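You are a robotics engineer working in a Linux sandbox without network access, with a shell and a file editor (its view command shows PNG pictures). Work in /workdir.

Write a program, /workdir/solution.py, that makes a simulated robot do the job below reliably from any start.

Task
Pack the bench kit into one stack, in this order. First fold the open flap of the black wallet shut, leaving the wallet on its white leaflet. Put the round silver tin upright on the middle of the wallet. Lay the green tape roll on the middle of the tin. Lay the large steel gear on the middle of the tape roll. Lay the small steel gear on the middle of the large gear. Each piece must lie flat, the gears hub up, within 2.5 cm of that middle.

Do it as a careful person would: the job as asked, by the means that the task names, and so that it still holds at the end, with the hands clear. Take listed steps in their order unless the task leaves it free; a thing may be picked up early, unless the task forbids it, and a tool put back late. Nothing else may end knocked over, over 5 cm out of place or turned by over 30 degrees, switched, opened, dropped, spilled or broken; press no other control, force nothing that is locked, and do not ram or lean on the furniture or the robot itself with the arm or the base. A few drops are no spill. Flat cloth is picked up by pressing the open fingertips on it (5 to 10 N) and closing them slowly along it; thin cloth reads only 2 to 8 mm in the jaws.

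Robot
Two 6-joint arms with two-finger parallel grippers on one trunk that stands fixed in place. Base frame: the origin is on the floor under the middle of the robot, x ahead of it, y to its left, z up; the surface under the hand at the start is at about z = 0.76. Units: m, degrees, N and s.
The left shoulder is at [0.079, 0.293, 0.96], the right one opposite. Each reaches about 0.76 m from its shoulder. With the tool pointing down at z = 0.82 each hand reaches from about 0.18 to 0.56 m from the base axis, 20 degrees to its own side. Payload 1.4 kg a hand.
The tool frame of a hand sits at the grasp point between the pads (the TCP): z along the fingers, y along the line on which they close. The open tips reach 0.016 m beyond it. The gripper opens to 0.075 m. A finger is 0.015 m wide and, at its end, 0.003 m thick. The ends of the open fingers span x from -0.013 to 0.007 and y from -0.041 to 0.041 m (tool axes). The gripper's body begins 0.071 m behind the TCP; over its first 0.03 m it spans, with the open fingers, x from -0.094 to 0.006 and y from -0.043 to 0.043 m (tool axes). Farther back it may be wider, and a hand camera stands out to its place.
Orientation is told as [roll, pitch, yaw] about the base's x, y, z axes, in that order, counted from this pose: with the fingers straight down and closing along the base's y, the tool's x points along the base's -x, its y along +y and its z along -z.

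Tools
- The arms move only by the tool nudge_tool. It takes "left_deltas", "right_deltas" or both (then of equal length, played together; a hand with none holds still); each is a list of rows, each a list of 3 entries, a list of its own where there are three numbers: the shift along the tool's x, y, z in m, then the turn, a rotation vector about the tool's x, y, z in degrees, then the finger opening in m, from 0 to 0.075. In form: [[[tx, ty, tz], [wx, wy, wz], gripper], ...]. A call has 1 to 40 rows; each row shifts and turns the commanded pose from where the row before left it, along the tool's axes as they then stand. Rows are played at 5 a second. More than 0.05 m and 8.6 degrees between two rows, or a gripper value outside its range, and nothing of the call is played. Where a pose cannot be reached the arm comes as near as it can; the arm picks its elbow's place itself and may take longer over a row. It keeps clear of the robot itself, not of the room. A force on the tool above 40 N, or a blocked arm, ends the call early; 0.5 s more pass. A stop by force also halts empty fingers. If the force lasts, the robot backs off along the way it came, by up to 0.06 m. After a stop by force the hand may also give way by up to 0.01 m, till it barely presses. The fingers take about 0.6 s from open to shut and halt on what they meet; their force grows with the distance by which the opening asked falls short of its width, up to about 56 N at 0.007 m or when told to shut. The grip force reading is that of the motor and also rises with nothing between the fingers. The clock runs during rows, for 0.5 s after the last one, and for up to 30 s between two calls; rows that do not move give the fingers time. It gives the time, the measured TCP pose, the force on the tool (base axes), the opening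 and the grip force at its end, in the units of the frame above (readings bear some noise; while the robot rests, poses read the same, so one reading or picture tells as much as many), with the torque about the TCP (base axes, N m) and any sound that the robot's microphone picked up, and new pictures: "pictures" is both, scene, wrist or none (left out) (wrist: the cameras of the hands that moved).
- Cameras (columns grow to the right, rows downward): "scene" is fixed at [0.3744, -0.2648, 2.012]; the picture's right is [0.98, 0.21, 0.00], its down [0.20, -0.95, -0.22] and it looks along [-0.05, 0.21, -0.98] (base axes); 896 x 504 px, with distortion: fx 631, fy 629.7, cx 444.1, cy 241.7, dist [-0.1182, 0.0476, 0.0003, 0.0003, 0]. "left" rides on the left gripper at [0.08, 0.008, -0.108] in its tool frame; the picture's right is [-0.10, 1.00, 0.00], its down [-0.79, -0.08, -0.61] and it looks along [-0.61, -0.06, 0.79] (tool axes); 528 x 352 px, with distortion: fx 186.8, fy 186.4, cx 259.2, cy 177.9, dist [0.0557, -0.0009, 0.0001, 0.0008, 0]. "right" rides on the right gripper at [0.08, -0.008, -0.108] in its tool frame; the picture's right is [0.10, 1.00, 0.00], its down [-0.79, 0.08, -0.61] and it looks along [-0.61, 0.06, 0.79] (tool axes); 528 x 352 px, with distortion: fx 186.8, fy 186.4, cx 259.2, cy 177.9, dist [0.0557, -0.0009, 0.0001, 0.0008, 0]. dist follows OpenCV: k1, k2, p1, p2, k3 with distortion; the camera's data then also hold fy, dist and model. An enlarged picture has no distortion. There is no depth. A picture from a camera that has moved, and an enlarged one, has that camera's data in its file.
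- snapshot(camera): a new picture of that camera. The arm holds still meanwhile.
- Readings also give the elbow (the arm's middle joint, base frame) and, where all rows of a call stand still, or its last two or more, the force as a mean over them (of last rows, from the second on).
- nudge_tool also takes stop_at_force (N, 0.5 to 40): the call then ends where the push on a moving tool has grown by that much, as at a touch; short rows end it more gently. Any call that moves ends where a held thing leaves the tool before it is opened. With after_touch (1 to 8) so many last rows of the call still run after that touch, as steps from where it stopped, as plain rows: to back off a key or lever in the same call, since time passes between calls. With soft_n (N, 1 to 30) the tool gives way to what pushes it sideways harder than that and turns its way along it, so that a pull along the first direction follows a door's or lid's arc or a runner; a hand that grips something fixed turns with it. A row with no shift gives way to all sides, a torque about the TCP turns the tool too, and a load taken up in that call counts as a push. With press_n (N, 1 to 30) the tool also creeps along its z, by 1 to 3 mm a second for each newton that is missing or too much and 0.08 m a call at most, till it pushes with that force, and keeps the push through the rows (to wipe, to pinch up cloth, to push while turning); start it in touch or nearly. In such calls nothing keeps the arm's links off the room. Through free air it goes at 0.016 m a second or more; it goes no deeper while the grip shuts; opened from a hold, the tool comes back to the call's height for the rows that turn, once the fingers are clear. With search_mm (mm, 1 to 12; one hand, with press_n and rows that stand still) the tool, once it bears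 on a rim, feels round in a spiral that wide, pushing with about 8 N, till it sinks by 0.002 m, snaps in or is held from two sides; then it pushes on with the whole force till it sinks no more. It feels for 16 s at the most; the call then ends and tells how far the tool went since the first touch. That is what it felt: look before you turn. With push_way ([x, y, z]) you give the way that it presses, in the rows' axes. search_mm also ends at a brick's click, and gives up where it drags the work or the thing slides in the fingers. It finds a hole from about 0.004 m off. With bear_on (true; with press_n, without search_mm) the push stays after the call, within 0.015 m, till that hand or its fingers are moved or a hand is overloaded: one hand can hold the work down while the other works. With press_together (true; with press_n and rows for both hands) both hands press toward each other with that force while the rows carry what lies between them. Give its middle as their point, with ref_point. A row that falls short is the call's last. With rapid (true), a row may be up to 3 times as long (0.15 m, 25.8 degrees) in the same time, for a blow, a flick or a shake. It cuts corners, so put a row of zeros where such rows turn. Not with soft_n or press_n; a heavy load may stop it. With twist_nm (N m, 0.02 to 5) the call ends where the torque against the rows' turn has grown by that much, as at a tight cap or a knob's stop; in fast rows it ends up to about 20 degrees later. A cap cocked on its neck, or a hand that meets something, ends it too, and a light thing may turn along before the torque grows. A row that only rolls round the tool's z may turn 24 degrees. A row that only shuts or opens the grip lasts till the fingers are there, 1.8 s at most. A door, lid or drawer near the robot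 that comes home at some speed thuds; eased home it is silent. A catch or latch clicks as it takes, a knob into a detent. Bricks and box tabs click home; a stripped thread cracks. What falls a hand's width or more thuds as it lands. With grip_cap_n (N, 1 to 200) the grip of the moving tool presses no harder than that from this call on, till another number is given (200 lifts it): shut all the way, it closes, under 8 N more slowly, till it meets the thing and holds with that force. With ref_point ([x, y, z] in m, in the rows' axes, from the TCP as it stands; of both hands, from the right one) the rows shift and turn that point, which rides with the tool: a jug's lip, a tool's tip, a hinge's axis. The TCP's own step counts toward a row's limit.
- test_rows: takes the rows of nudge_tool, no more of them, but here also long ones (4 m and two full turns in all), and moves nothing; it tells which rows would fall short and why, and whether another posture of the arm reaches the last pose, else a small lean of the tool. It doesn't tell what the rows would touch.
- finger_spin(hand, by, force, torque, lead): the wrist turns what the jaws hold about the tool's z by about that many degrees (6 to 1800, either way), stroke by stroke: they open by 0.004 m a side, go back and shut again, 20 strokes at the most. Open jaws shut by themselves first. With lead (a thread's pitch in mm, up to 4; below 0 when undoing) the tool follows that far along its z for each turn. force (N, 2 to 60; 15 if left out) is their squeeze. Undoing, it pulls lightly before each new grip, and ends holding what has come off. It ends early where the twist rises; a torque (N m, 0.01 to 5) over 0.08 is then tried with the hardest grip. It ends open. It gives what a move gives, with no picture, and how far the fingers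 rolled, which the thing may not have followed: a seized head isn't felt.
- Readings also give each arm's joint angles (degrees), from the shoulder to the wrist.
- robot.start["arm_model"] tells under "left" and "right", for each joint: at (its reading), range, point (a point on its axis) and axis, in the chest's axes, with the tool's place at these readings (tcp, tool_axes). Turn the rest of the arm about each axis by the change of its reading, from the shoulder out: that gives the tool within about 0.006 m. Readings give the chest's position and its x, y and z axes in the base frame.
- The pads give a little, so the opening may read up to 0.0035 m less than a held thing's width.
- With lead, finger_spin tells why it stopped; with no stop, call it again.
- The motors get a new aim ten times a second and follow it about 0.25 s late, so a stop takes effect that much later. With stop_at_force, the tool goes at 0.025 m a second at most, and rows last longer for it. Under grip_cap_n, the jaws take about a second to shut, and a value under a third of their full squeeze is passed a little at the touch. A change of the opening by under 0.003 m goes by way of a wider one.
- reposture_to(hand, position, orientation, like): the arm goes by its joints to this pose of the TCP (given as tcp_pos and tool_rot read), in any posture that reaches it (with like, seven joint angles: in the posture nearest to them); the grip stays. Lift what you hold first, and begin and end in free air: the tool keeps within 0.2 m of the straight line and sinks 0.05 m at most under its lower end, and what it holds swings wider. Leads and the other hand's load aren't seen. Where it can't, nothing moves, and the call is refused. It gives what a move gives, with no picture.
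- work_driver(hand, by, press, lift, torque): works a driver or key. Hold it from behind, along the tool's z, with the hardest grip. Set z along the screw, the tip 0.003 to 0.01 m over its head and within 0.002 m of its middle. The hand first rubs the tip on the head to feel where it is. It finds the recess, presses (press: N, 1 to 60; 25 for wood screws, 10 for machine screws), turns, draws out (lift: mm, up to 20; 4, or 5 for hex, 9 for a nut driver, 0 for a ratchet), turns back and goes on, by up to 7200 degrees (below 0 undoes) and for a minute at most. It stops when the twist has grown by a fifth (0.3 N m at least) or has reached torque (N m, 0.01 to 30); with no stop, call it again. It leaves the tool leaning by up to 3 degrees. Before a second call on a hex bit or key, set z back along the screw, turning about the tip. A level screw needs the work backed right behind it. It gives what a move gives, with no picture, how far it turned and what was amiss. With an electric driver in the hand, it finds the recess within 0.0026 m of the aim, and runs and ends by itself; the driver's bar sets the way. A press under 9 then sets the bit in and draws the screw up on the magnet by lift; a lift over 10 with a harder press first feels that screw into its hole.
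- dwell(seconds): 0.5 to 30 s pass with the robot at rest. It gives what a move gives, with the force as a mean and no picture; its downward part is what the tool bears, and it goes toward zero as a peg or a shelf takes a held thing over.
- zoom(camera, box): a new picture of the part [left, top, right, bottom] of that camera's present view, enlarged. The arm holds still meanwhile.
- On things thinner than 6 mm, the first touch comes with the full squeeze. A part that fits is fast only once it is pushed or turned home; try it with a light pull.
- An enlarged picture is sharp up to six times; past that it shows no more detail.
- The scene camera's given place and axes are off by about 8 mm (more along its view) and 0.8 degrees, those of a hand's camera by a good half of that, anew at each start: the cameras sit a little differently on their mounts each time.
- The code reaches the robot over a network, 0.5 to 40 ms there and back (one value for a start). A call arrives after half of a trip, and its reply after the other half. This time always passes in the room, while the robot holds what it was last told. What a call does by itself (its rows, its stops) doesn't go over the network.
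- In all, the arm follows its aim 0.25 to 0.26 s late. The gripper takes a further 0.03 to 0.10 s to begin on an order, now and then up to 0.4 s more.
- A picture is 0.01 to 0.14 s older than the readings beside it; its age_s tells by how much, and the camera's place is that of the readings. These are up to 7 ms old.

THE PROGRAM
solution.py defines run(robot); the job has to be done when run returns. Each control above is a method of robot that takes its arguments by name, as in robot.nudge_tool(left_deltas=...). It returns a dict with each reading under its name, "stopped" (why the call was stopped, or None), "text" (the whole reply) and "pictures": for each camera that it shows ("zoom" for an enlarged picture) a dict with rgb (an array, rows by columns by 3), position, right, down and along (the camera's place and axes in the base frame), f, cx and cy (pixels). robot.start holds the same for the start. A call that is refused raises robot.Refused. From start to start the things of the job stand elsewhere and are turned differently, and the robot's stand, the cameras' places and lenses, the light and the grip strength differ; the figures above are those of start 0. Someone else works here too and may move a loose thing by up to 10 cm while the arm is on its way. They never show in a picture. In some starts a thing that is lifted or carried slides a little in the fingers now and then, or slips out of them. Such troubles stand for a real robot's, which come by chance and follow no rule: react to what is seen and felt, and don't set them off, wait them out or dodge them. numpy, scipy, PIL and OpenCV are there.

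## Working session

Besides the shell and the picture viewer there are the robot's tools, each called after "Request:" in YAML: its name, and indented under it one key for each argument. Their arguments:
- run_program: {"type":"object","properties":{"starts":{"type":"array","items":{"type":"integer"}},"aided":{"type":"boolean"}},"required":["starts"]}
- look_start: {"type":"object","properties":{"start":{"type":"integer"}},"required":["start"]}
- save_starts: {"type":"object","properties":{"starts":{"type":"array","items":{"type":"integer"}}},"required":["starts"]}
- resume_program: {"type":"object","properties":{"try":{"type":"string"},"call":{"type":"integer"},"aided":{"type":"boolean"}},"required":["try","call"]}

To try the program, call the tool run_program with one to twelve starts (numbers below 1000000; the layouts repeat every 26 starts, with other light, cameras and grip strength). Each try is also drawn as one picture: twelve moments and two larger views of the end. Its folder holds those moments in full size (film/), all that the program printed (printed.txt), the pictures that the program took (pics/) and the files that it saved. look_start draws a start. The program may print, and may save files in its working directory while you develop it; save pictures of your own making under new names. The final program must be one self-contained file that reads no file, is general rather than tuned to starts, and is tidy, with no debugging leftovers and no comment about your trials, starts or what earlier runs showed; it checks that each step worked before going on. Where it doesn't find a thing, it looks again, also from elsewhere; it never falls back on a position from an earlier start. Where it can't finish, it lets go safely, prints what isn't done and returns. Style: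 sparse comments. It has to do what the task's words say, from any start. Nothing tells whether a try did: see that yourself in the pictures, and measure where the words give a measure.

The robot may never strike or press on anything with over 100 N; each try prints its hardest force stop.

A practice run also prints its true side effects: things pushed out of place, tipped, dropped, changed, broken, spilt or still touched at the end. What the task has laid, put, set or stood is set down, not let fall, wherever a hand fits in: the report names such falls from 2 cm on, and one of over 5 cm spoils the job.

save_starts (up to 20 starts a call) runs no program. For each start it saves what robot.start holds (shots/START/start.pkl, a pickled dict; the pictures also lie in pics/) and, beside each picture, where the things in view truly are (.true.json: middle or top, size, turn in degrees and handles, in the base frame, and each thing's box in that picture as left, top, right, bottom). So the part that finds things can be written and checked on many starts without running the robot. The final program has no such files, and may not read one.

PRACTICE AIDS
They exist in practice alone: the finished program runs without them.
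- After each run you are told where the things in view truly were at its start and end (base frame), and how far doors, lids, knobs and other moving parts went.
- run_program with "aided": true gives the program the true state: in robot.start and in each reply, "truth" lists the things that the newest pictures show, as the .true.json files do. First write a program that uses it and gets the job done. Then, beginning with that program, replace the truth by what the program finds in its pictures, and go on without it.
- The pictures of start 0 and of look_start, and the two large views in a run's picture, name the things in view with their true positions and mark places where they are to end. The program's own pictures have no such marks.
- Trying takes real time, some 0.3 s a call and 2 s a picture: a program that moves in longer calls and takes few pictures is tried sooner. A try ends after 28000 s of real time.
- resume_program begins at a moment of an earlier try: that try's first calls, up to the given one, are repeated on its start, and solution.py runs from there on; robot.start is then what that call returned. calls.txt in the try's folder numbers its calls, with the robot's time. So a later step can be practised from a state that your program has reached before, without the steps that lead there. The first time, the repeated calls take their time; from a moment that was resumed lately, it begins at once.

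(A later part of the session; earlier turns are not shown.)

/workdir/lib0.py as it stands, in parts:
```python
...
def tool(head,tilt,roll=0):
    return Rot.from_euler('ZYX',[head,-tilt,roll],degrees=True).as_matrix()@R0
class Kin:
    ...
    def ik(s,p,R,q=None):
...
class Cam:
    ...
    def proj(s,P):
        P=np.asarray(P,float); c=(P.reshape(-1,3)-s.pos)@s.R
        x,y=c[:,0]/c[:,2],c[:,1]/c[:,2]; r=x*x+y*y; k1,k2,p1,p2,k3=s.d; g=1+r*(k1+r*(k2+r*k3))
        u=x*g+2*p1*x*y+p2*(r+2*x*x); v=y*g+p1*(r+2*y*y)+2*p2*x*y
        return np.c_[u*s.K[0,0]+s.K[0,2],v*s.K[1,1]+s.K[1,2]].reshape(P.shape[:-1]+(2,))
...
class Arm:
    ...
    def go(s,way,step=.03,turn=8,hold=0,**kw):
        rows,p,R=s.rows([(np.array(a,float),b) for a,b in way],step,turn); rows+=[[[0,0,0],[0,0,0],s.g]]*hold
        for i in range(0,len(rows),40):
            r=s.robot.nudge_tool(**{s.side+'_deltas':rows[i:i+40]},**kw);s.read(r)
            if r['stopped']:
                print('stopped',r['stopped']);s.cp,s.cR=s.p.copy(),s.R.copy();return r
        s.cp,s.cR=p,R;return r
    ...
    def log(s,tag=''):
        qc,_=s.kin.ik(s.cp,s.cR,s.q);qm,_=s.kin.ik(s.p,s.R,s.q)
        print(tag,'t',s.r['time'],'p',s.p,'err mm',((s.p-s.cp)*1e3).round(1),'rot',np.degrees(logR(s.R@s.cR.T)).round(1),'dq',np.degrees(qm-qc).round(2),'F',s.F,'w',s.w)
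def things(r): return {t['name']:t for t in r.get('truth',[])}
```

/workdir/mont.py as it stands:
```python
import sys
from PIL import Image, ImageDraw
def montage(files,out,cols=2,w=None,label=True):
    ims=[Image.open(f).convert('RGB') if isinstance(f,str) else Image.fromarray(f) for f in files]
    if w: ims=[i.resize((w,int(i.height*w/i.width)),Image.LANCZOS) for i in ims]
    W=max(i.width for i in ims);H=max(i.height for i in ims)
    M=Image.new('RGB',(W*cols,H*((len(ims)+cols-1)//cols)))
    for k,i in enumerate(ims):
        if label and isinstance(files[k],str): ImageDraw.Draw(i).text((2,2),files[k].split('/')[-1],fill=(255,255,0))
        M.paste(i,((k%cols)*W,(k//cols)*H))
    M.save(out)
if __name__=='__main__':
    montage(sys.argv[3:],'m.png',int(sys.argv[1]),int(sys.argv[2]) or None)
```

Request:
run_program:
  starts: [0]

```text
start 0: the program ran to its end; ended at 53 s after 62 calls; force stops 0; side effects: none; picture: runs/004_start0/film.png
truly, at the start (base frame, m): wallet flap middle [0.555, 0.08, 0.791], turned to 149.8 degrees (shut 0.0, open 175.0); grease tin middle [0.43, 0.15, 0.773], turned -90.0 degrees; wallet middle [0.545, -0.023, 0.767], turned 85.0 degrees; insulating tape middle [0.321, -0.056, 0.769], turned 116.0 degrees; grease tin lid middle [0.43, 0.15, 0.784], turned -90.0 degrees; large spur gear middle [0.478, -0.168, 0.768], turned -59.0 degrees; small spur gear middle [0.28, 0.112, 0.768], turned -52.0 degrees; tester power key middle [0.564, -0.25, 0.814], slid to -0.0 (shut 0.0, open 0.002); tester run key middle [0.564, -0.281, 0.814], slid to -0.0 (shut 0.0, open 0.002); motor lead middle [0.567, 0.206, 0.766]; five-way motor plug middle [0.562, 0.234, 0.764], turned -13.0 degrees; tester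 speed dial middle [0.595, -0.26, 0.821], turned to 0.0 degrees (shut 0.0, open 120.0); pinion middle [0.593, 0.171, 0.79], turned to -0.0 degrees (shut 0.0, open 360.0); tester ohm key middle [0.564, -0.312, 0.814], slid to -0.0 (shut 0.0, open 0.002); parts leaflet middle [0.529, -0.025, 0.762], its own corners [[0.593, -0.113, 0.76], [0.596, -0.102, 0.761], [0.443, -0.077, 0.763], [0.439, -0.087, 0.76]], 52% lying open; hollow-ended pulley middle [0.588, 0.249, 0.79], turned to 0.0 degrees (shut 0.0, open 360.0)
truly, at the end (base frame, m): wallet flap middle [0.555, 0.08, 0.791], turned to 149.8 degrees (shut 0.0, open 175.0); grease tin middle [0.43, 0.15, 0.773], turned -90.0 degrees; wallet middle [0.545, -0.023, 0.767], turned 85.0 degrees; insulating tape middle [0.321, -0.056, 0.769], turned 116.0 degrees; grease tin lid middle [0.43, 0.15, 0.784], turned -90.0 degrees; large spur gear middle [0.478, -0.168, 0.768], turned -59.0 degrees; small spur gear middle [0.28, 0.112, 0.768], turned -52.0 degrees; parts leaflet middle [0.529, -0.025, 0.762], its own corners [[0.593, -0.113, 0.76], [0.596, -0.102, 0.761], [0.443, -0.077, 0.763], [0.439, -0.087, 0.76]], 52% lying open; pinion middle [0.593, 0.171, 0.79], turned to -0.0 degrees (shut 0.0, open 360.0); end-stop block middle [0.654, 0.104, 0.773], turned -90.0 degrees; brass-pinion round stepper motor middle [0.592, 0.173, 0.771], turned -146.0 degrees; measuring jug middle [0.39, -0.53, 0.858], turned -90.0 degrees; end-stop lead middle [0.647, 0.163, 0.782]; thick guide rod middle [0.677, 0.09, 0.765], turned -91.0 degrees; black-faced round stepper motor middle [0.641, 0.162, 0.768], turned -160.0 degrees; thick guide rod middle [0.688, 0.083, 0.765], turned -91.0 degrees
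truly, parts that move: wallet flap turns from 0 (shut) to 175 (open) degrees: 149.8 at the start, 149.8 to 149.8 on the way, 149.8 at the end; tester power key slides from 0 (shut) to 2 (open) mm: -0 at the start, -0 to -0 on the way, -0 at the end; tester run key slides from 0 (shut) to 2 (open) mm: -0 at the start, -0 to -0 on the way, -0 at the end; tester speed dial turns from 0 (shut) to 120 (open) degrees: 0 at the start, 0 to 0 on the way, 0 at the end; pinion turns from 0 (shut) to 360 (open) degrees: -0 at the start, -0 to -0 on the way, -0 at the end; tester ohm key slides from 0 (shut) to 2 (open) mm: -0 at the start, -0 to -0 on the way, -0 at the end; hollow-ended pulley turns from 0 (shut) to 360 (open) degrees: 0 at the start, 0 to 0 on the way, 0 at the end; tester direction knob turns from 0 (shut) to 60 (open) degrees: 0 at the start, 0 to 0 on the way, 0 at the end
 -1.5 -3.1] rot [0.1 0.5 0.1] dq [ 0.16  0.56 -0.46  0.4  -0.05  0.33] F [ 3.6 -1.9  0.5] w 0.075
ax2 +2 t 42.1 p [0.5487 0.0487 0.8969] err mm [-1.3 -1.3 -5.1] rot [0.1 0.5 0.1] dq [ 0.14  0.46  0.19 -0.15 -0.06  0.31] F [ 1.7 -0.2  0.2] w 0.075
ax2 +2 t 42.9 p [0.5482 0.0487 0.8995] err mm [-1.8 -1.3 -4.5] rot [0.1 0.5 0.1] dq [ 0.16  0.27  0.4  -0.17 -0.05  0.33] F [-4.1  1.8 -1.3] w 0.075
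ax2 +2 t 43.6 p [0.5479 0.0485 0.9014] err mm [-2.1 -1.5 -4.6] rot [0.1 0.5 0.1] dq [ 0.2   0.17  0.62 -0.29 -0.03  0.36] F [ 3.3 -1.6 -1.1] w 0.075
ax2 +2 t 44.3 p [0.5478 0.0484 0.9035] err mm [-2.2 -1.6 -4.5] rot [0.1 0.5 0.1] dq [ 0.21  0.14  0.66 -0.29 -0.03  0.38] F [-3.8  1.9 -1.7] w 0.075
ax2 +2 t 45.1 p [0.5496 0.048  0.9096] err mm [-0.4 -2.  -0.4] rot [-0.2 -0.   0.1] dq [ 0.16  0.03  0.06 -0.19 -0.05  0.33] F [-4.3  2.1 -2.3] w 0.075
ax2 -2 t 45.8 p [0.5489 0.0487 0.9072] err mm [-1.1 -1.3 -0.8] rot [-0.2  0.2  0.1] dq [ 0.1  -0.04  0.23 -0.1  -0.17  0.27] F [ 4.4 -2.4  1.8] w 0.075
ax2 -2 t 46.5 p [0.549  0.0487 0.9068] err mm [-1.  -1.3  0.8] rot [-0.2  0.2  0.1] dq [ 0.09  0.12 -0.42  0.41 -0.18  0.27] F [ 3.3 -2.2  2.2] w 0.075
ax2 -2 t 47.2 p [0.5493 0.0488 0.9055] err mm [-0.7 -1.2  1.5] rot [-0.2  0.3  0.1] dq [ 0.07  0.47 -1.28  1.   -0.19  0.24] F [ 3.7 -2.7  1.2] w 0.075
ax2 -2 t 48.0 p [0.5494 0.0488 0.9036] err mm [-0.6 -1.2  1.6] rot [-0.1  0.3  0.1] dq [ 0.1   0.5  -1.35  1.05 -0.08  0.27] F [ 8.4 -4.6  1.5] w 0.075
ax2 -2 t 48.7 p [0.5488 0.0488 0.8998] err mm [-1.2 -1.2 -0.2] rot [0.  0.4 0.1] dq [ 0.12  0.53 -1.05  0.91 -0.07  0.3 ] F [ 3.7 -2.4  1.7] w 0.075
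ax2 -2 t 49.4 p [0.549  0.0488 0.8973] err mm [-1.  -1.2 -0.7] rot [-0.1  0.5  0.1] dq [ 0.08  0.58 -1.01  0.83 -0.18  0.26] F [ 9.2 -5.7  2.6] w 0.075
ax2 -2 t 50.1 p [0.5482 0.0495 0.8931] err mm [-1.8 -0.5 -2.9] rot [0.2 0.7 0.1] dq [ 0.09  0.58 -0.6   0.71 -0.08  0.26] F [ 4.5 -3.2  1. ] w 0.075
ax2 -2 t 50.9 p [0.549  0.0491 0.8922] err mm [-1.  -0.9 -1.8] rot [0.1 0.5 0.1] dq [ 0.09  0.65 -0.92  0.77 -0.08  0.26] F [ 5.5 -2.5  0.8] w 0.075
ax2 +2 t 51.6 p [0.549  0.0491 0.8923] err mm [-1.  -0.9 -3.7] rot [0.1 0.5 0.1] dq [ 0.09  0.58 -0.36  0.28 -0.08  0.26] F [ 4.4 -2.3  0.1] w 0.075
ax2 +2 t 52.3 p [0.5487 0.0494 0.8922] err mm [-1.3 -0.6 -5.8] rot [0.1 0.6 0.1] dq [ 0.07  0.5   0.25 -0.15 -0.09  0.25] F [-0.5  0.2 -0.7] w 0.075
ax2 +2 t 53.0 p [0.5475 0.05   0.8921] err mm [-2.5  0.  -7.9] rot [0.2 0.9 0.1] dq [ 0.07  0.37  0.9  -0.37 -0.09  0.25] F [-2.4  0.5 -2. ] w 0.075
```

```bash
cd /workdir; head -36 runs/004_start0/printed.txt | cut -c1-150; python3 mont.py 2 800 runs/004_start0/pics/*_zoom.png
```

```text
 t 4.9 p [0.5479 0.0049 1.0007] err mm [-2.1  4.9  0.7] rot [-0.   0.6  0.3] dq [-0.39 -0.77  0.61  0.65 -0.27  0.22] F [-8.2  6.3 -2. ] w 0.075
 t 6.6 p [ 0.6576 -0.0963  1.0517] err mm [-2.4  3.7  1.7] rot [0.2 0.7 0.4] dq [-0.08 -1.24  1.23  0.68  0.32  0.21] F [-12.8   8.5  -1.1] w 0.075
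 t 9.7 p [ 0.6609 -0.0983  1.0593] err mm [0.9 1.7 9.3] rot [-0.7 -0.2  0. ] dq [-0.19 -0.57 -0.6   0.57 -0.19  0.45] F [ 7.  -5.5  0.1] w 0.075
 t 14.2 p [ 0.6599 -0.1009  1.0345] err mm [ -0.1  -0.9 -15.5] rot [1.1 0.9 0.2] dq [ 0.18  0.84  0.72 -0.23  0.38 -0.41] F [ 1.4 -1.1 -2.5] w 0.0
arrive t 18.3 p [0.5495 0.0477 0.9048] err mm [-0.5 -2.3  4.8] rot [-0.4 -0.4  0.1] dq [ 0.2  -0.45 -0.14  0.08 -0.03  0.36] F [ 4.7 -3.1  0.9] w 0.07
ax0 +2 t 19.0 p [0.5513 0.0476 0.9054] err mm [-0.7 -2.4  5.4] rot [-0.4 -0.5  0.1] dq [ 0.22 -0.68  0.18 -0.11 -0.02  0.38] F [-9.4  4.6 -1.9] w 0.07
ax0 +2 t 19.7 p [0.553  0.0482 0.9057] err mm [-1.  -1.8  5.7] rot [-0.5 -0.5  0.2] dq [ 0.18 -1.14  1.02 -0.58  0.01  0.43] F [-7.   3.4 -0.6] w 0.07
ax0 +2 t 20.4 p [0.5551 0.0478 0.9053] err mm [-0.9 -2.2  5.3] rot [-0.5 -0.5  0.2] dq [ 0.21 -1.07  0.99 -0.62  0.02  0.46] F [-8.2  2.7 -2.1] w 0.07
ax0 +2 t 21.2 p [0.5573 0.0486 0.9045] err mm [-0.7 -1.4  4.5] rot [-0.4 -0.6  0.4] dq [ 0.16 -1.29  1.59 -1.01  0.14  0.51] F [-7.2  2.6 -1.6] w 0.07
ax0 +2 t 21.9 p [0.5588 0.0479 0.9052] err mm [-1.2 -2.1  5.2] rot [-0.4 -0.6  0.4] dq [ 0.25 -1.37  1.61 -0.94  0.18  0.59] F [-6.9  3.4 -1.9] w 0.07
ax0 -2 t 22.6 p [0.5572 0.049  0.9004] err mm [-0.8 -1.   0.4] rot [-0.2 -0.1  0.4] dq [ 0.13 -0.61  1.12 -0.71  0.12  0.48] F [ 5.4 -2.2  0.9] w 0.07
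ax0 -2 t 23.3 p [0.5554 0.0495 0.8963] err mm [-0.6 -0.5 -3.7] rot [0.1 0.3 0.3] dq [ 0.06  0.25  0.31 -0.25  0.05  0.33] F [ 4.9 -2.5  1.2] w 0.075
ax0 -2 t 24.1 p [0.5528 0.0501 0.8924] err mm [-1.2  0.1 -7.6] rot [0.3 0.8 0.3] dq [ 0.03  0.68  0.27 -0.14  0.04  0.3 ] F [-0.3 -1.  -0.5] w 0.075
ax0 -2 t 24.8 p [0.5513 0.0504 0.8919] err mm [-0.7  0.4 -8.1] rot [0.3 0.8 0.2] dq [-0.03  0.81  0.14 -0.15 -0.03  0.16] F [ 9.5 -4.4  0.9] w 0.075
ax0 -2 t 25.5 p [0.5495 0.0504 0.892 ] err mm [-0.5  0.4 -8. ] rot [0.3 0.8 0.2] dq [-0.04  1.09 -0.43  0.24 -0.03  0.15] F [ 4.4 -2.4  1. ] w 0.075
ax0 -2 t 26.2 p [0.5468 0.0516 0.8927] err mm [-1.2  1.6 -7.3] rot [0.4 0.9 0.2] dq [-0.12  0.78 -0.02  0.24 -0.07  0.07] F [ 8.4 -4.5  1.3] w 0.075
ax0 -2 t 26.9 p [0.5449 0.0522 0.8931] err mm [-1.1  2.2 -6.9] rot [0.4 1.  0.1] dq [-0.19  0.89 -0.33  0.54 -0.14 -0.08] F [11.4 -5.8  1.7] w 0.075
ax0 -2 t 27.7 p [0.543  0.0527 0.8931] err mm [-1.   2.7 -6.9] rot [0.4 1.  0.1] dq [-0.24  0.82 -0.2   0.48 -0.16 -0.13] F [13.5 -5.8  1.2] w 0.075
ax0 +2 t 28.4 p [0.5431 0.0527 0.8928] err mm [-2.9  2.7 -7.2] rot [0.4 1.  0.1] dq [-0.15  0.12  1.16 -0.18 -0.12 -0.04] F [ 0.   1.3 -1.6] w 0.075
ax0 +2 t 29.1 p [0.5471 0.0507 0.901 ] err mm [-0.9  0.7  1. ] rot [-0.1  0.   0.1] dq [-0.05 -0.44  0.58 -0.14 -0.08  0.05] F [-3.5  2.9 -0.7] w 0.07
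ax0 +2 t 29.8 p [0.5502 0.0502 0.9066] err mm [0.2 0.2 6.6] rot [-0.4 -0.6  0.2] dq [-0.05 -0.97  0.47 -0.2  -0.03  0.14] F [-10.9   5.3  -2.4] w 0.07
ax1 +2 t 30.6 p [0.5507 0.0514 0.9066] err mm [ 0.7 -0.6  6.6] rot [-0.4 -0.6  0.3] dq [ 0.01 -0.6  -0.21  0.11  0.03  0.28] F [-3.6  2.  -0.7] w 0.07
ax1 +2 t 31.3 p [0.5497 0.0524 0.9042] err mm [-0.3 -1.6  4.2] rot [-0.2 -0.2  0.3] dq [ 0.16 -0.17 -0.56  0.44  0.09  0.42] F [ 1.9 -0.8  1.1] w 0.07
ax1 +2 t 32.0 p [0.5484 0.0545 0.8998] err mm [-1.6 -1.5 -0.2] rot [0.  0.2 0.3] dq [ 0.21  0.03 -0.05  0.23  0.12  0.47] F [ 9.5 -4.3  2.7] w 0.075
ax1 +2 t 32.7 p [0.549  0.0573 0.8986] err mm [-1.  -0.7 -1.4] rot [0.2 0.4 0.4] dq [ 0.14  0.41 -0.54  0.53  0.23  0.49] F [ 4.6 -2.7  1.6] w 0.075
ax1 +2 t 33.5 p [0.5478 0.06   0.8936] err mm [-2.2 -0.  -6.4] rot [0.5 0.9 0.3] dq [ 0.13  0.72 -0.12  0.39  0.19  0.38] F [ 8.3 -5.3  0.9] w 0.075
ax1 -2 t 34.2 p [0.5477 0.0596 0.8934] err mm [-2.3  1.6 -6.6] rot [0.5 0.9 0.3] dq [-0.03  0.39  0.54  0.06  0.12  0.24] F [-3.2  0.3 -1.8] w 0.075
ax1 -2 t 34.9 p [0.5496 0.0572 0.8975] err mm [-0.4  1.2 -2.5] rot [0.2 0.4 0.2] dq [-0.09  0.25  0.01  0.14  0.05  0.1 ] F [-1.2  0.9  0.6] w 0.075
ax1 -2 t 35.6 p [0.5492 0.0561 0.8993] err mm [-0.8  2.1 -0.7] rot [0.2 0.1 0.1] dq [-0.13 -0.37  0.8  -0.23  0.09 -0.03] F [-3.8  2.7 -2.2] w 0.075
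ax1 -2 t 36.4 p [0.5498 0.0543 0.9016] err mm [-0.2  2.3  1.6] rot [-0.  -0.1  0. ] dq [-0.22 -0.65  0.86 -0.31 -0.09 -0.2 ] F [-6.3  3.7 -1.2] w 0.07
ax1 -2 t 37.1 p [0.5512 0.052  0.9056] err mm [1.2 2.  5.6] rot [-0.2 -0.4  0. ] dq [-0.26 -0.6  -0.03  0.13 -0.11 -0.23] F [-7.2  4.  -0.7] w 0.075
ax1 -2 t 37.8 p [0.5512 0.0489 0.9051] err mm [1.2 0.9 5.1] rot [-0.3 -0.4 -0. ] dq [-0.18 -0.4  -0.29  0.19 -0.18 -0.16] F [-1.2  1.6  0.4] w 0.075
ax1 -2 t 38.5 p [0.5506 0.047  0.9043] err mm [0.6 1.  4.3] rot [-0.3 -0.3 -0.1] dq [-0.19 -0.53  0.1   0.02 -0.28 -0.17] F [-8.5  4.5 -1. ] w 0.075
ax1 -2 t 39.3 p [0.5506 0.0447 0.9046] err mm [0.6 0.7 4.6] rot [-0.4 -0.4 -0.1] dq [-0.16 -0.65  0.3  -0.15 -0.26 -0.15] F [-6.3  3.3 -1. ] w 0.075
ax1 +2 t 40.0 p [0.5508 0.0452 0.9047] err mm [ 0.8 -0.8  4.7] rot [-0.4 -0.4 -0.1] dq [-0.03 -0.22 -0.53  0.25 -0.21 -0.02] F [ 0.6 -0.2  1.4] w 0.07
ax1 +2 t 40.7 p [0.5498 0.0465 0.9021] err mm [-0.2 -1.5  2.1] rot [-0.2 -0.   0. ] dq [ 0.1   0.16 -0.75  0.49 -0.12  0.18] F [ 1.7 -1.2  0.8] w 0.07
```

View /workdir/m.png

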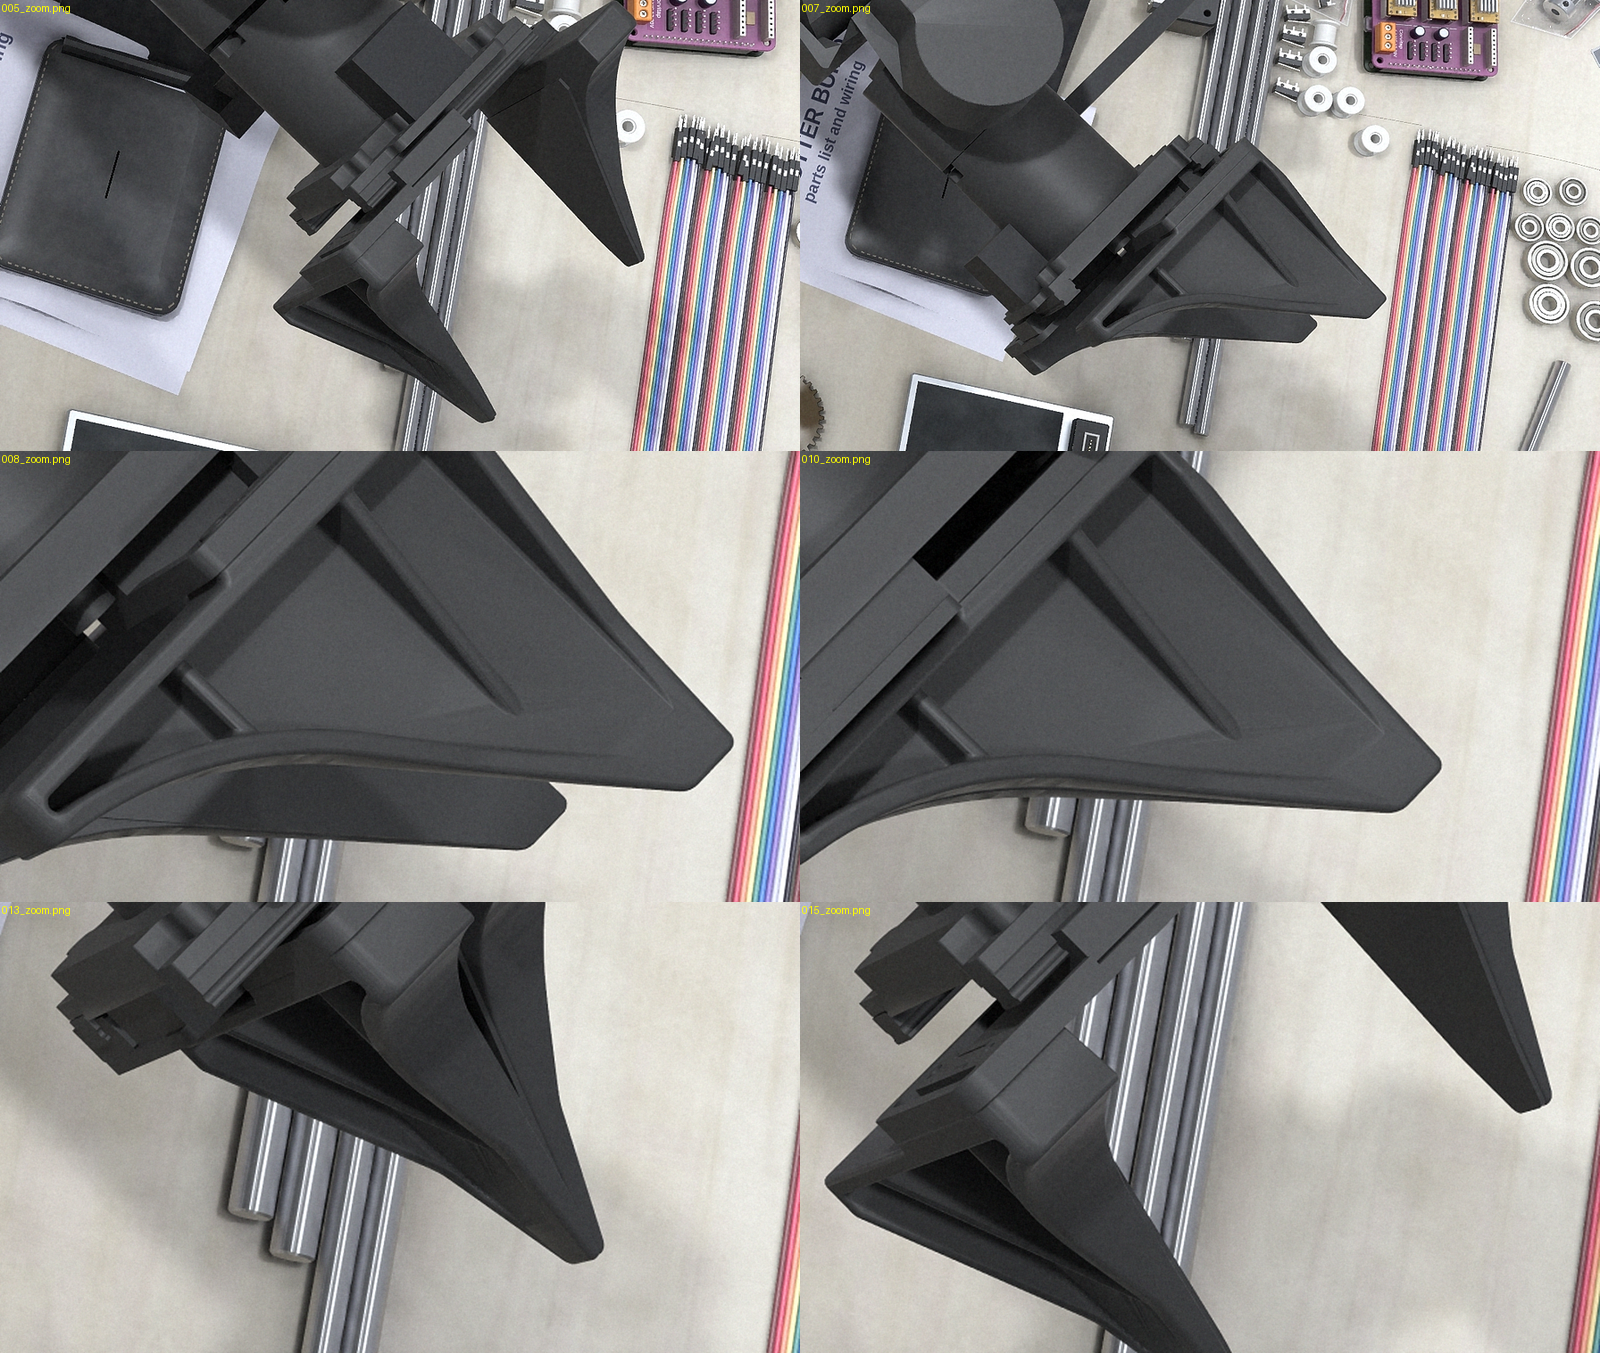

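```bash
cd /workdir; cat > solution.py <<'EOF'
import sys; sys.path.insert(0,'/workdir')
from lib0 import *
np.set_printoptions(precision=4,suppress=True,linewidth=200)
def run(robot):
    sys.stdout=open('log.txt','w')
    A={'left':Arm(robot,'left'),'right':Arm(robot,'right')}
    T=things(robot.start); D=[]
    def park(a):
        sg=1 if a.side=='left' else -1
        a.go([([a.cp[0],a.cp[1],1.0],a.cR),([.25,sg*.45,1.08],tool(sg*30,0))],step=.045)
    for a in A.values(): park(a)
    r=robot.snapshot(camera='scene'); T.update(things(r)); sc=Cam(r['pictures']['scene']); D.append(('scene',None,r))
    for n in ['wallet','grease tin','insulating tape','large spur gear','small spur gear']:
        c=np.array(T[n]['centre']); 
        if n=='wallet': c=np.array(T['wallet flap']['pivot'])
        u,v=sc.proj(c); h=(.15 if n=='wallet' else .06)*sc.K[0,0]/np.linalg.norm(c-sc.pos)
        r=robot.zoom(camera='scene',box=[int(max(0,u-h)),int(max(0,v-h)),int(min(896,u+h)),int(min(504,v+h))]); D.append(('szoom',n,r))
    for side,names in (('left',['grease tin','wallet']),('right',['insulating tape','large spur gear','small spur gear'])):
        a=A[side]
        for n in names:
            c=np.array(T[n]['centre']);v=c-a.kin.pt[0];h=np.degrees(np.arctan2(v[1],v[0]))
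            for tilt,up,back in ((15,.07,0),(30,.07,0.01),(45,.08,0.0),(45,.12,-.02)):
                R=tool(h,tilt);p=c+[0,0,up+(.08 if n=='wallet' else 0)]-back*v/np.linalg.norm(v)
                q,e=a.kin.ik(p,R)
                if e>1e-3: continue
                if np.linalg.norm(p-a.cp)>.08: a.go([([a.cp[0],a.cp[1],max(.93,a.cp[2])],a.cR),([p[0],p[1],.93],R)],step=.045)
                r=a.go([(p,R)],hold=2,pictures='wrist'); a.log(n)
                cam=Cam(r['pictures'][side]);u,v_=cam.proj(c);hh=.06*cam.K[0,0]/((c-cam.pos)@cam.R[:,2])
                try: z=robot.zoom(camera=side,box=[int(max(0,u-hh*1.3)),int(max(0,v_-hh*.87)),int(min(528,u+hh*1.3)),int(min(352,v_+hh*.87))])
                except robot.Refused as e: print(e); z=None
                D.append(('wrist',n,r,z,side,tilt))
        park(a)
    pickle.dump((robot.start,T,D),open('data.pkl','wb'))
    sys.stdout.close(); sys.stdout=sys.__stdout__
EOF
```

```text
(no output)
```

Request:
run_program:
  starts: [0,1,3]
  aided: true

```text
start 0: the program ran to its end; ended at 45 s after 53 calls; force stops 0; side effects: none; picture: runs/005_start0/film.png
truly, at the start (base frame, m): wallet flap middle [0.555, 0.08, 0.791], turned to 149.8 degrees (shut 0.0, open 175.0); grease tin middle [0.43, 0.15, 0.773], turned -90.0 degrees; wallet middle [0.545, -0.023, 0.767], turned 85.0 degrees; insulating tape middle [0.321, -0.056, 0.769], turned 116.0 degrees; grease tin lid middle [0.43, 0.15, 0.784], turned -90.0 degrees; large spur gear middle [0.478, -0.168, 0.768], turned -59.0 degrees; small spur gear middle [0.28, 0.112, 0.768], turned -52.0 degrees; tester power key middle [0.564, -0.25, 0.814], slid to -0.0 (shut 0.0, open 0.002); tester run key middle [0.564, -0.281,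 0.814], slid to -0.0 (shut 0.0, open 0.002); motor lead middle [0.567, 0.206, 0.766]; five-way motor plug middle [0.562, 0.234, 0.764], turned -13.0 degrees; tester speed dial middle [0.595, -0.26, 0.821], turned to 0.0 degrees (shut 0.0, open 120.0); pinion middle [0.593, 0.171, 0.79], turned to -0.0 degrees (shut 0.0, open 360.0); tester ohm key middle [0.564, -0.312, 0.814], slid to -0.0 (shut 0.0, open 0.002); parts leaflet middle [0.529, -0.025, 0.762], its own corners [[0.593, -0.113, 0.76], [0.596, -0.102, 0.761], [0.443, -0.077, 0.763], [0.439, -0.087, 0.76]], 52% lying open; hollow-ended pulley middle [0.588, 0.249, 0.79], turned to 0.0 degrees (shut 0.0, open 360.0)
truly, at the end (base frame, m): wallet flap middle [0.555, 0.08, 0.791], turned to 149.9 degrees (shut 0.0, open 175.0); grease tin middle [0.43, 0.15, 0.773], turned -90.0 degrees; wallet middle [0.545, -0.023, 0.767], turned 85.0 degrees; insulating tape middle [0.321, -0.056, 0.769], turned 116.0 degrees; grease tin lid middle [0.43, 0.15, 0.784], turned -90.0 degrees; large spur gear middle [0.478, -0.168, 0.768], turned -59.0 degrees; small spur gear middle [0.28, 0.112, 0.768], turned -52.0 degrees; five-way motor plug middle [0.562, 0.234, 0.764], turned -13.0 degrees; motor lead middle [0.567, 0.206, 0.766]; hollow-ended pulley middle [0.588, 0.249, 0.79], turned to 0.0 degrees (shut 0.0, open 360.0); brushed motor middle [0.574, 0.369, 0.779], turned 91.0 degrees; ferrite-lead round stepper motor middle [0.59, 0.249, 0.77], turned -91.0 degrees; phase wire middle [0.567, 0.43, 0.767]; phase wire middle [0.567, 0.435, 0.766]; phase wire middle [0.567, 0.44, 0.765]; brass-pinion round stepper motor middle [0.592, 0.173, 0.771], turned -146.0 degrees
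truly, parts that move: wallet flap turns from 0 (shut) to 175 (open) degrees: 149.8 at the start, 149.8 to 149.9 on the way, 149.9 at the end; tester power key slides from 0 (shut) to 2 (open) mm: -0 at the start, -0 to -0 on the way, -0 at the end; tester run key slides from 0 (shut) to 2 (open) mm: -0 at the start, -0 to -0 on the way, -0 at the end; tester speed dial turns from 0 (shut) to 120 (open) degrees: 0 at the start, 0 to 0 on the way, 0 at the end; pinion turns from 0 (shut) to 360 (open) degrees: -0 at the start, -0 to -0 on the way, -0 at the end; tester ohm key slides from 0 (shut) to 2 (open) mm: -0 at the start, -0 to -0 on the way, -0 at the end; hollow-ended pulley turns from 0 (shut) to 360 (open) degrees: 0 at the start, 0 to 0 on the way, 0 at the end; tester direction knob turns from 0 (shut) to 60 (open) degrees: 0 at the start, 0 to 0 on the way, 0 at the end

start 1: the program ran to its end; ended at 42 s after 42 calls; force stops 0; side effects: none; picture: runs/005_start1/film.png
truly, at the start (base frame, m): wallet flap middle [0.674, -0.088, 0.791], turned to 150.3 degrees (shut 0.0, open 175.0); grease tin middle [0.53, 0.15, 0.773], turned -90.0 degrees; wallet middle [0.659, 0.015, 0.767], turned -82.0 degrees; insulating tape middle [0.453, -0.033, 0.769], turned 153.0 degrees; grease tin lid middle [0.53, 0.15, 0.784], turned -90.0 degrees; large spur gear middle [0.569, -0.21, 0.768], turned -129.0 degrees; small spur gear middle [0.451, 0.182, 0.768], turned 157.0 degrees; measuring jug middle [0.49, -0.53, 0.858], turned -90.0 degrees; motor lead middle [0.667, 0.206, 0.766]; five-way motor plug middle [0.662, 0.234, 0.764], turned -13.0 degrees; pinion middle [0.693, 0.171, 0.79], turned to -0.0 degrees (shut 0.0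, open 360.0); hollow-ended pulley middle [0.688, 0.249, 0.79], turned to 0.0 degrees (shut 0.0, open 360.0); brass-pinion round stepper motor middle [0.692, 0.173, 0.771], turned -146.0 degrees; ferrite-lead round stepper motor middle [0.69, 0.249, 0.77], turned -91.0 degrees; parts leaflet middle [0.674, 0.02, 0.762], its own corners [[0.591, 0.092, 0.76], [0.591, 0.08, 0.761], [0.744, 0.091, 0.772], [0.747, 0.102, 0.76]], 52% lying open; brushed motor middle [0.674, 0.369, 0.779], turned 91.0 degrees
truly, at the end (base frame, m): wallet flap middle [0.674, -0.088, 0.791], turned to 150.3 degrees (shut 0.0, open 175.0); grease tin middle [0.53, 0.15, 0.773], turned -90.0 degrees; wallet middle [0.659, 0.015, 0.767], turned -82.0 degrees; insulating tape middle [0.453, -0.033, 0.769], turned 153.0 degrees; grease tin lid middle [0.53, 0.15, 0.784], turned -90.0 degrees; large spur gear middle [0.569, -0.21, 0.768], turned -129.0 degrees; small spur gear middle [0.451, 0.182, 0.768], turned 157.0 degrees; measuring jug middle [0.49, -0.53, 0.858], turned -90.0 degrees; ultrasonic bath timer knob middle [0.646, -0.524, 0.792], turned to 0.0 degrees (shut 0.0, open 270.0); bath lid middle [0.742, -0.49, 0.956], turned -90.0 degrees
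truly, parts that move: wallet flap turns from 0 (shut) to 175 (open) degrees: 150.3 at the start, 150.3 to 150.3 on the way, 150.3 at the end; pinion turns from 0 (shut) to 360 (open) degrees: -0 at the start, -0 to -0 on the way, -0 at the end; hollow-ended pulley turns from 0 (shut) to 360 (open) degrees: 0 at the start, 0 to 0 on the way, 0 at the end; tester ohm key slides from 0 (shut) to 2 (open) mm: -0 at the start, -0 to -0 on the way, -0 at the end; tester run key slides from 0 (shut) to 2 (open) mm: -0 at the start, -0 to -0 on the way, -0 at the end; tester direction knob turns from 0 (shut) to 60 (open) degrees: 0 at the start, 0 to 0 on the way, 0 at the end; tester power key slides from 0 (shut) to 2 (open) mm: -0 at the start, -0 to -0 on the way, -0 at the end; pinion turns from 0 (shut) to 360 (open) degrees: -0 at the start, -0 to -0 on the way, -0 at the end

start 3: the program ran to its end; ended at 37 s after 49 calls; force stops 0; side effects: none; picture: runs/005_start3/film.png
truly, at the start (base frame, m): wallet flap middle [0.626, -0.137, 0.792], turned to 149.6 degrees (shut 0.0, open 175.0); grease tin middle [0.48, 0.15, 0.773], turned -90.0 degrees; wallet middle [0.605, -0.036, 0.767], turned -78.0 degrees; insulating tape middle [0.401, -0.175, 0.769], turned -116.0 degrees; grease tin lid middle [0.48, 0.15, 0.784], turned -90.0 degrees; large spur gear middle [0.538, -0.272, 0.768], turned -172.0 degrees; small spur gear middle [0.455, 0.016, 0.768], turned -171.0 degrees; motor lead middle [0.617, 0.206, 0.766]; pinion middle [0.643, 0.171, 0.79], turned to -0.0 degrees (shut 0.0, open 360.0); five-way motor plug middle [0.612, 0.234, 0.764], turned -13.0 degrees; brass-pinion round stepper motor middle [0.642, 0.172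, 0.771], turned -146.0 degrees; parts leaflet middle [0.619, -0.03, 0.762], its own corners [[0.532, 0.036, 0.76], [0.533, 0.024, 0.761], [0.686, 0.046, 0.763], [0.687, 0.056, 0.76]], 52% lying open; hollow-ended pulley middle [0.638, 0.249, 0.79], turned to 0.0 degrees (shut 0.0, open 360.0); tester power key middle [0.614, -0.25, 0.814], slid to -0.0 (shut 0.0, open 0.002); tester run key middle [0.614, -0.281, 0.814], slid to -0.0 (shut 0.0, open 0.002); ferrite-lead round stepper motor middle [0.64, 0.249, 0.77], turned -91.0 degrees
truly, at the end (base frame, m): wallet flap middle [0.626, -0.137, 0.792], turned to 149.6 degrees (shut 0.0, open 175.0); grease tin middle [0.48, 0.15, 0.773], turned -90.0 degrees; wallet middle [0.605, -0.036, 0.767], turned -78.0 degrees; insulating tape middle [0.401, -0.175, 0.769], turned -116.0 degrees; grease tin lid middle [0.48, 0.15, 0.784], turned -90.0 degrees; large spur gear middle [0.538, -0.272, 0.768], turned -172.0 degrees; small spur gear middle [0.455, 0.016, 0.768], turned -171.0 degrees; tester power key middle [0.614, -0.25, 0.814], slid to -0.0 (shut 0.0, open 0.002); tester run key middle [0.614, -0.281, 0.814], slid to -0.0 (shut 0.0, open 0.002); tester speed dial middle [0.645, -0.26, 0.821], turned to 0.0 degrees (shut 0.0, open 120.0); tester ohm key middle [0.614, -0.312, 0.814], slid to -0.0 (shut 0.0, open 0.002); tester direction knob middle [0.645, -0.308, 0.821], turned to 0.0 degrees (shut 0.0, open 60.0); stepper tester middle [0.65, -0.23, 0.786], turned -90.0 degrees; parts leaflet middle [0.619, -0.03, 0.762], its own corners [[0.532, 0.036, 0.76], [0.533, 0.024, 0.761], [0.686, 0.046, 0.763], [0.687, 0.056, 0.76]], 52% lying open; measuring jug middle [0.44, -0.53, 0.858], turned -90.0 degrees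; ultrasonic bath timer knob middle [0.595, -0.524, 0.792], turned to 0.0 degrees (shut 0.0, open 270.0)
truly, parts that move: wallet flap turns from 0 (shut) to 175 (open) degrees: 149.6 at the start, 149.6 to 149.6 on the way, 149.6 at the end; pinion turns from 0 (shut) to 360 (open) degrees: -0 at the start, -0 to -0 on the way, -0 at the end; hollow-ended pulley turns from 0 (shut) to 360 (open) degrees: 0 at the start, 0 to 0 on the way, 0 at the end; tester power key slides from 0 (shut) to 2 (open) mm: -0 at the start, -0 to -0 on the way, -0 at the end; tester run key slides from 0 (shut) to 2 (open) mm: -0 at the start, -0 to -0 on the way, -0 at the end; tester ohm key slides from 0 (shut) to 2 (open) mm: -0 at the start, -0 to -0 on the way, -0 at the end; tester speed dial turns from 0 (shut) to 120 (open) degrees: 0 at the start, 0 to 0 on the way, 0 at the end; tester direction knob turns from 0 (shut) to 60 (open) degrees: 0 at the start, 0 to 0 on the way, 0 at the end
```

```bash
cd /workdir
python3 - <<'EOF'
from lib0 import *
from mont import montage
st,T,D=pickle.load(open('runs/005_start1/data.pkl','rb'))
ims=[]
for d in D:
    if d[0]=='wrist':
        _,n,r,z,side,tilt=d
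        print(n,side,tilt)
        if len(ims)<24 and tilt!=30 : 
            ims+= [r['pictures'][side]['rgb'],z['pictures']['zoom']['rgb']]
montage(ims,'m.png',4,470)
EOF
```

```text
grease tin left 15
grease tin left 30
grease tin left 45
grease tin left 45
insulating tape right 15
insulating tape right 30
insulating tape right 45
insulating tape right 45
large spur gear right 15
large spur gear right 30
large spur gear right 45
large spur gear right 45
small spur gear right 45
small spur gear right 45
```

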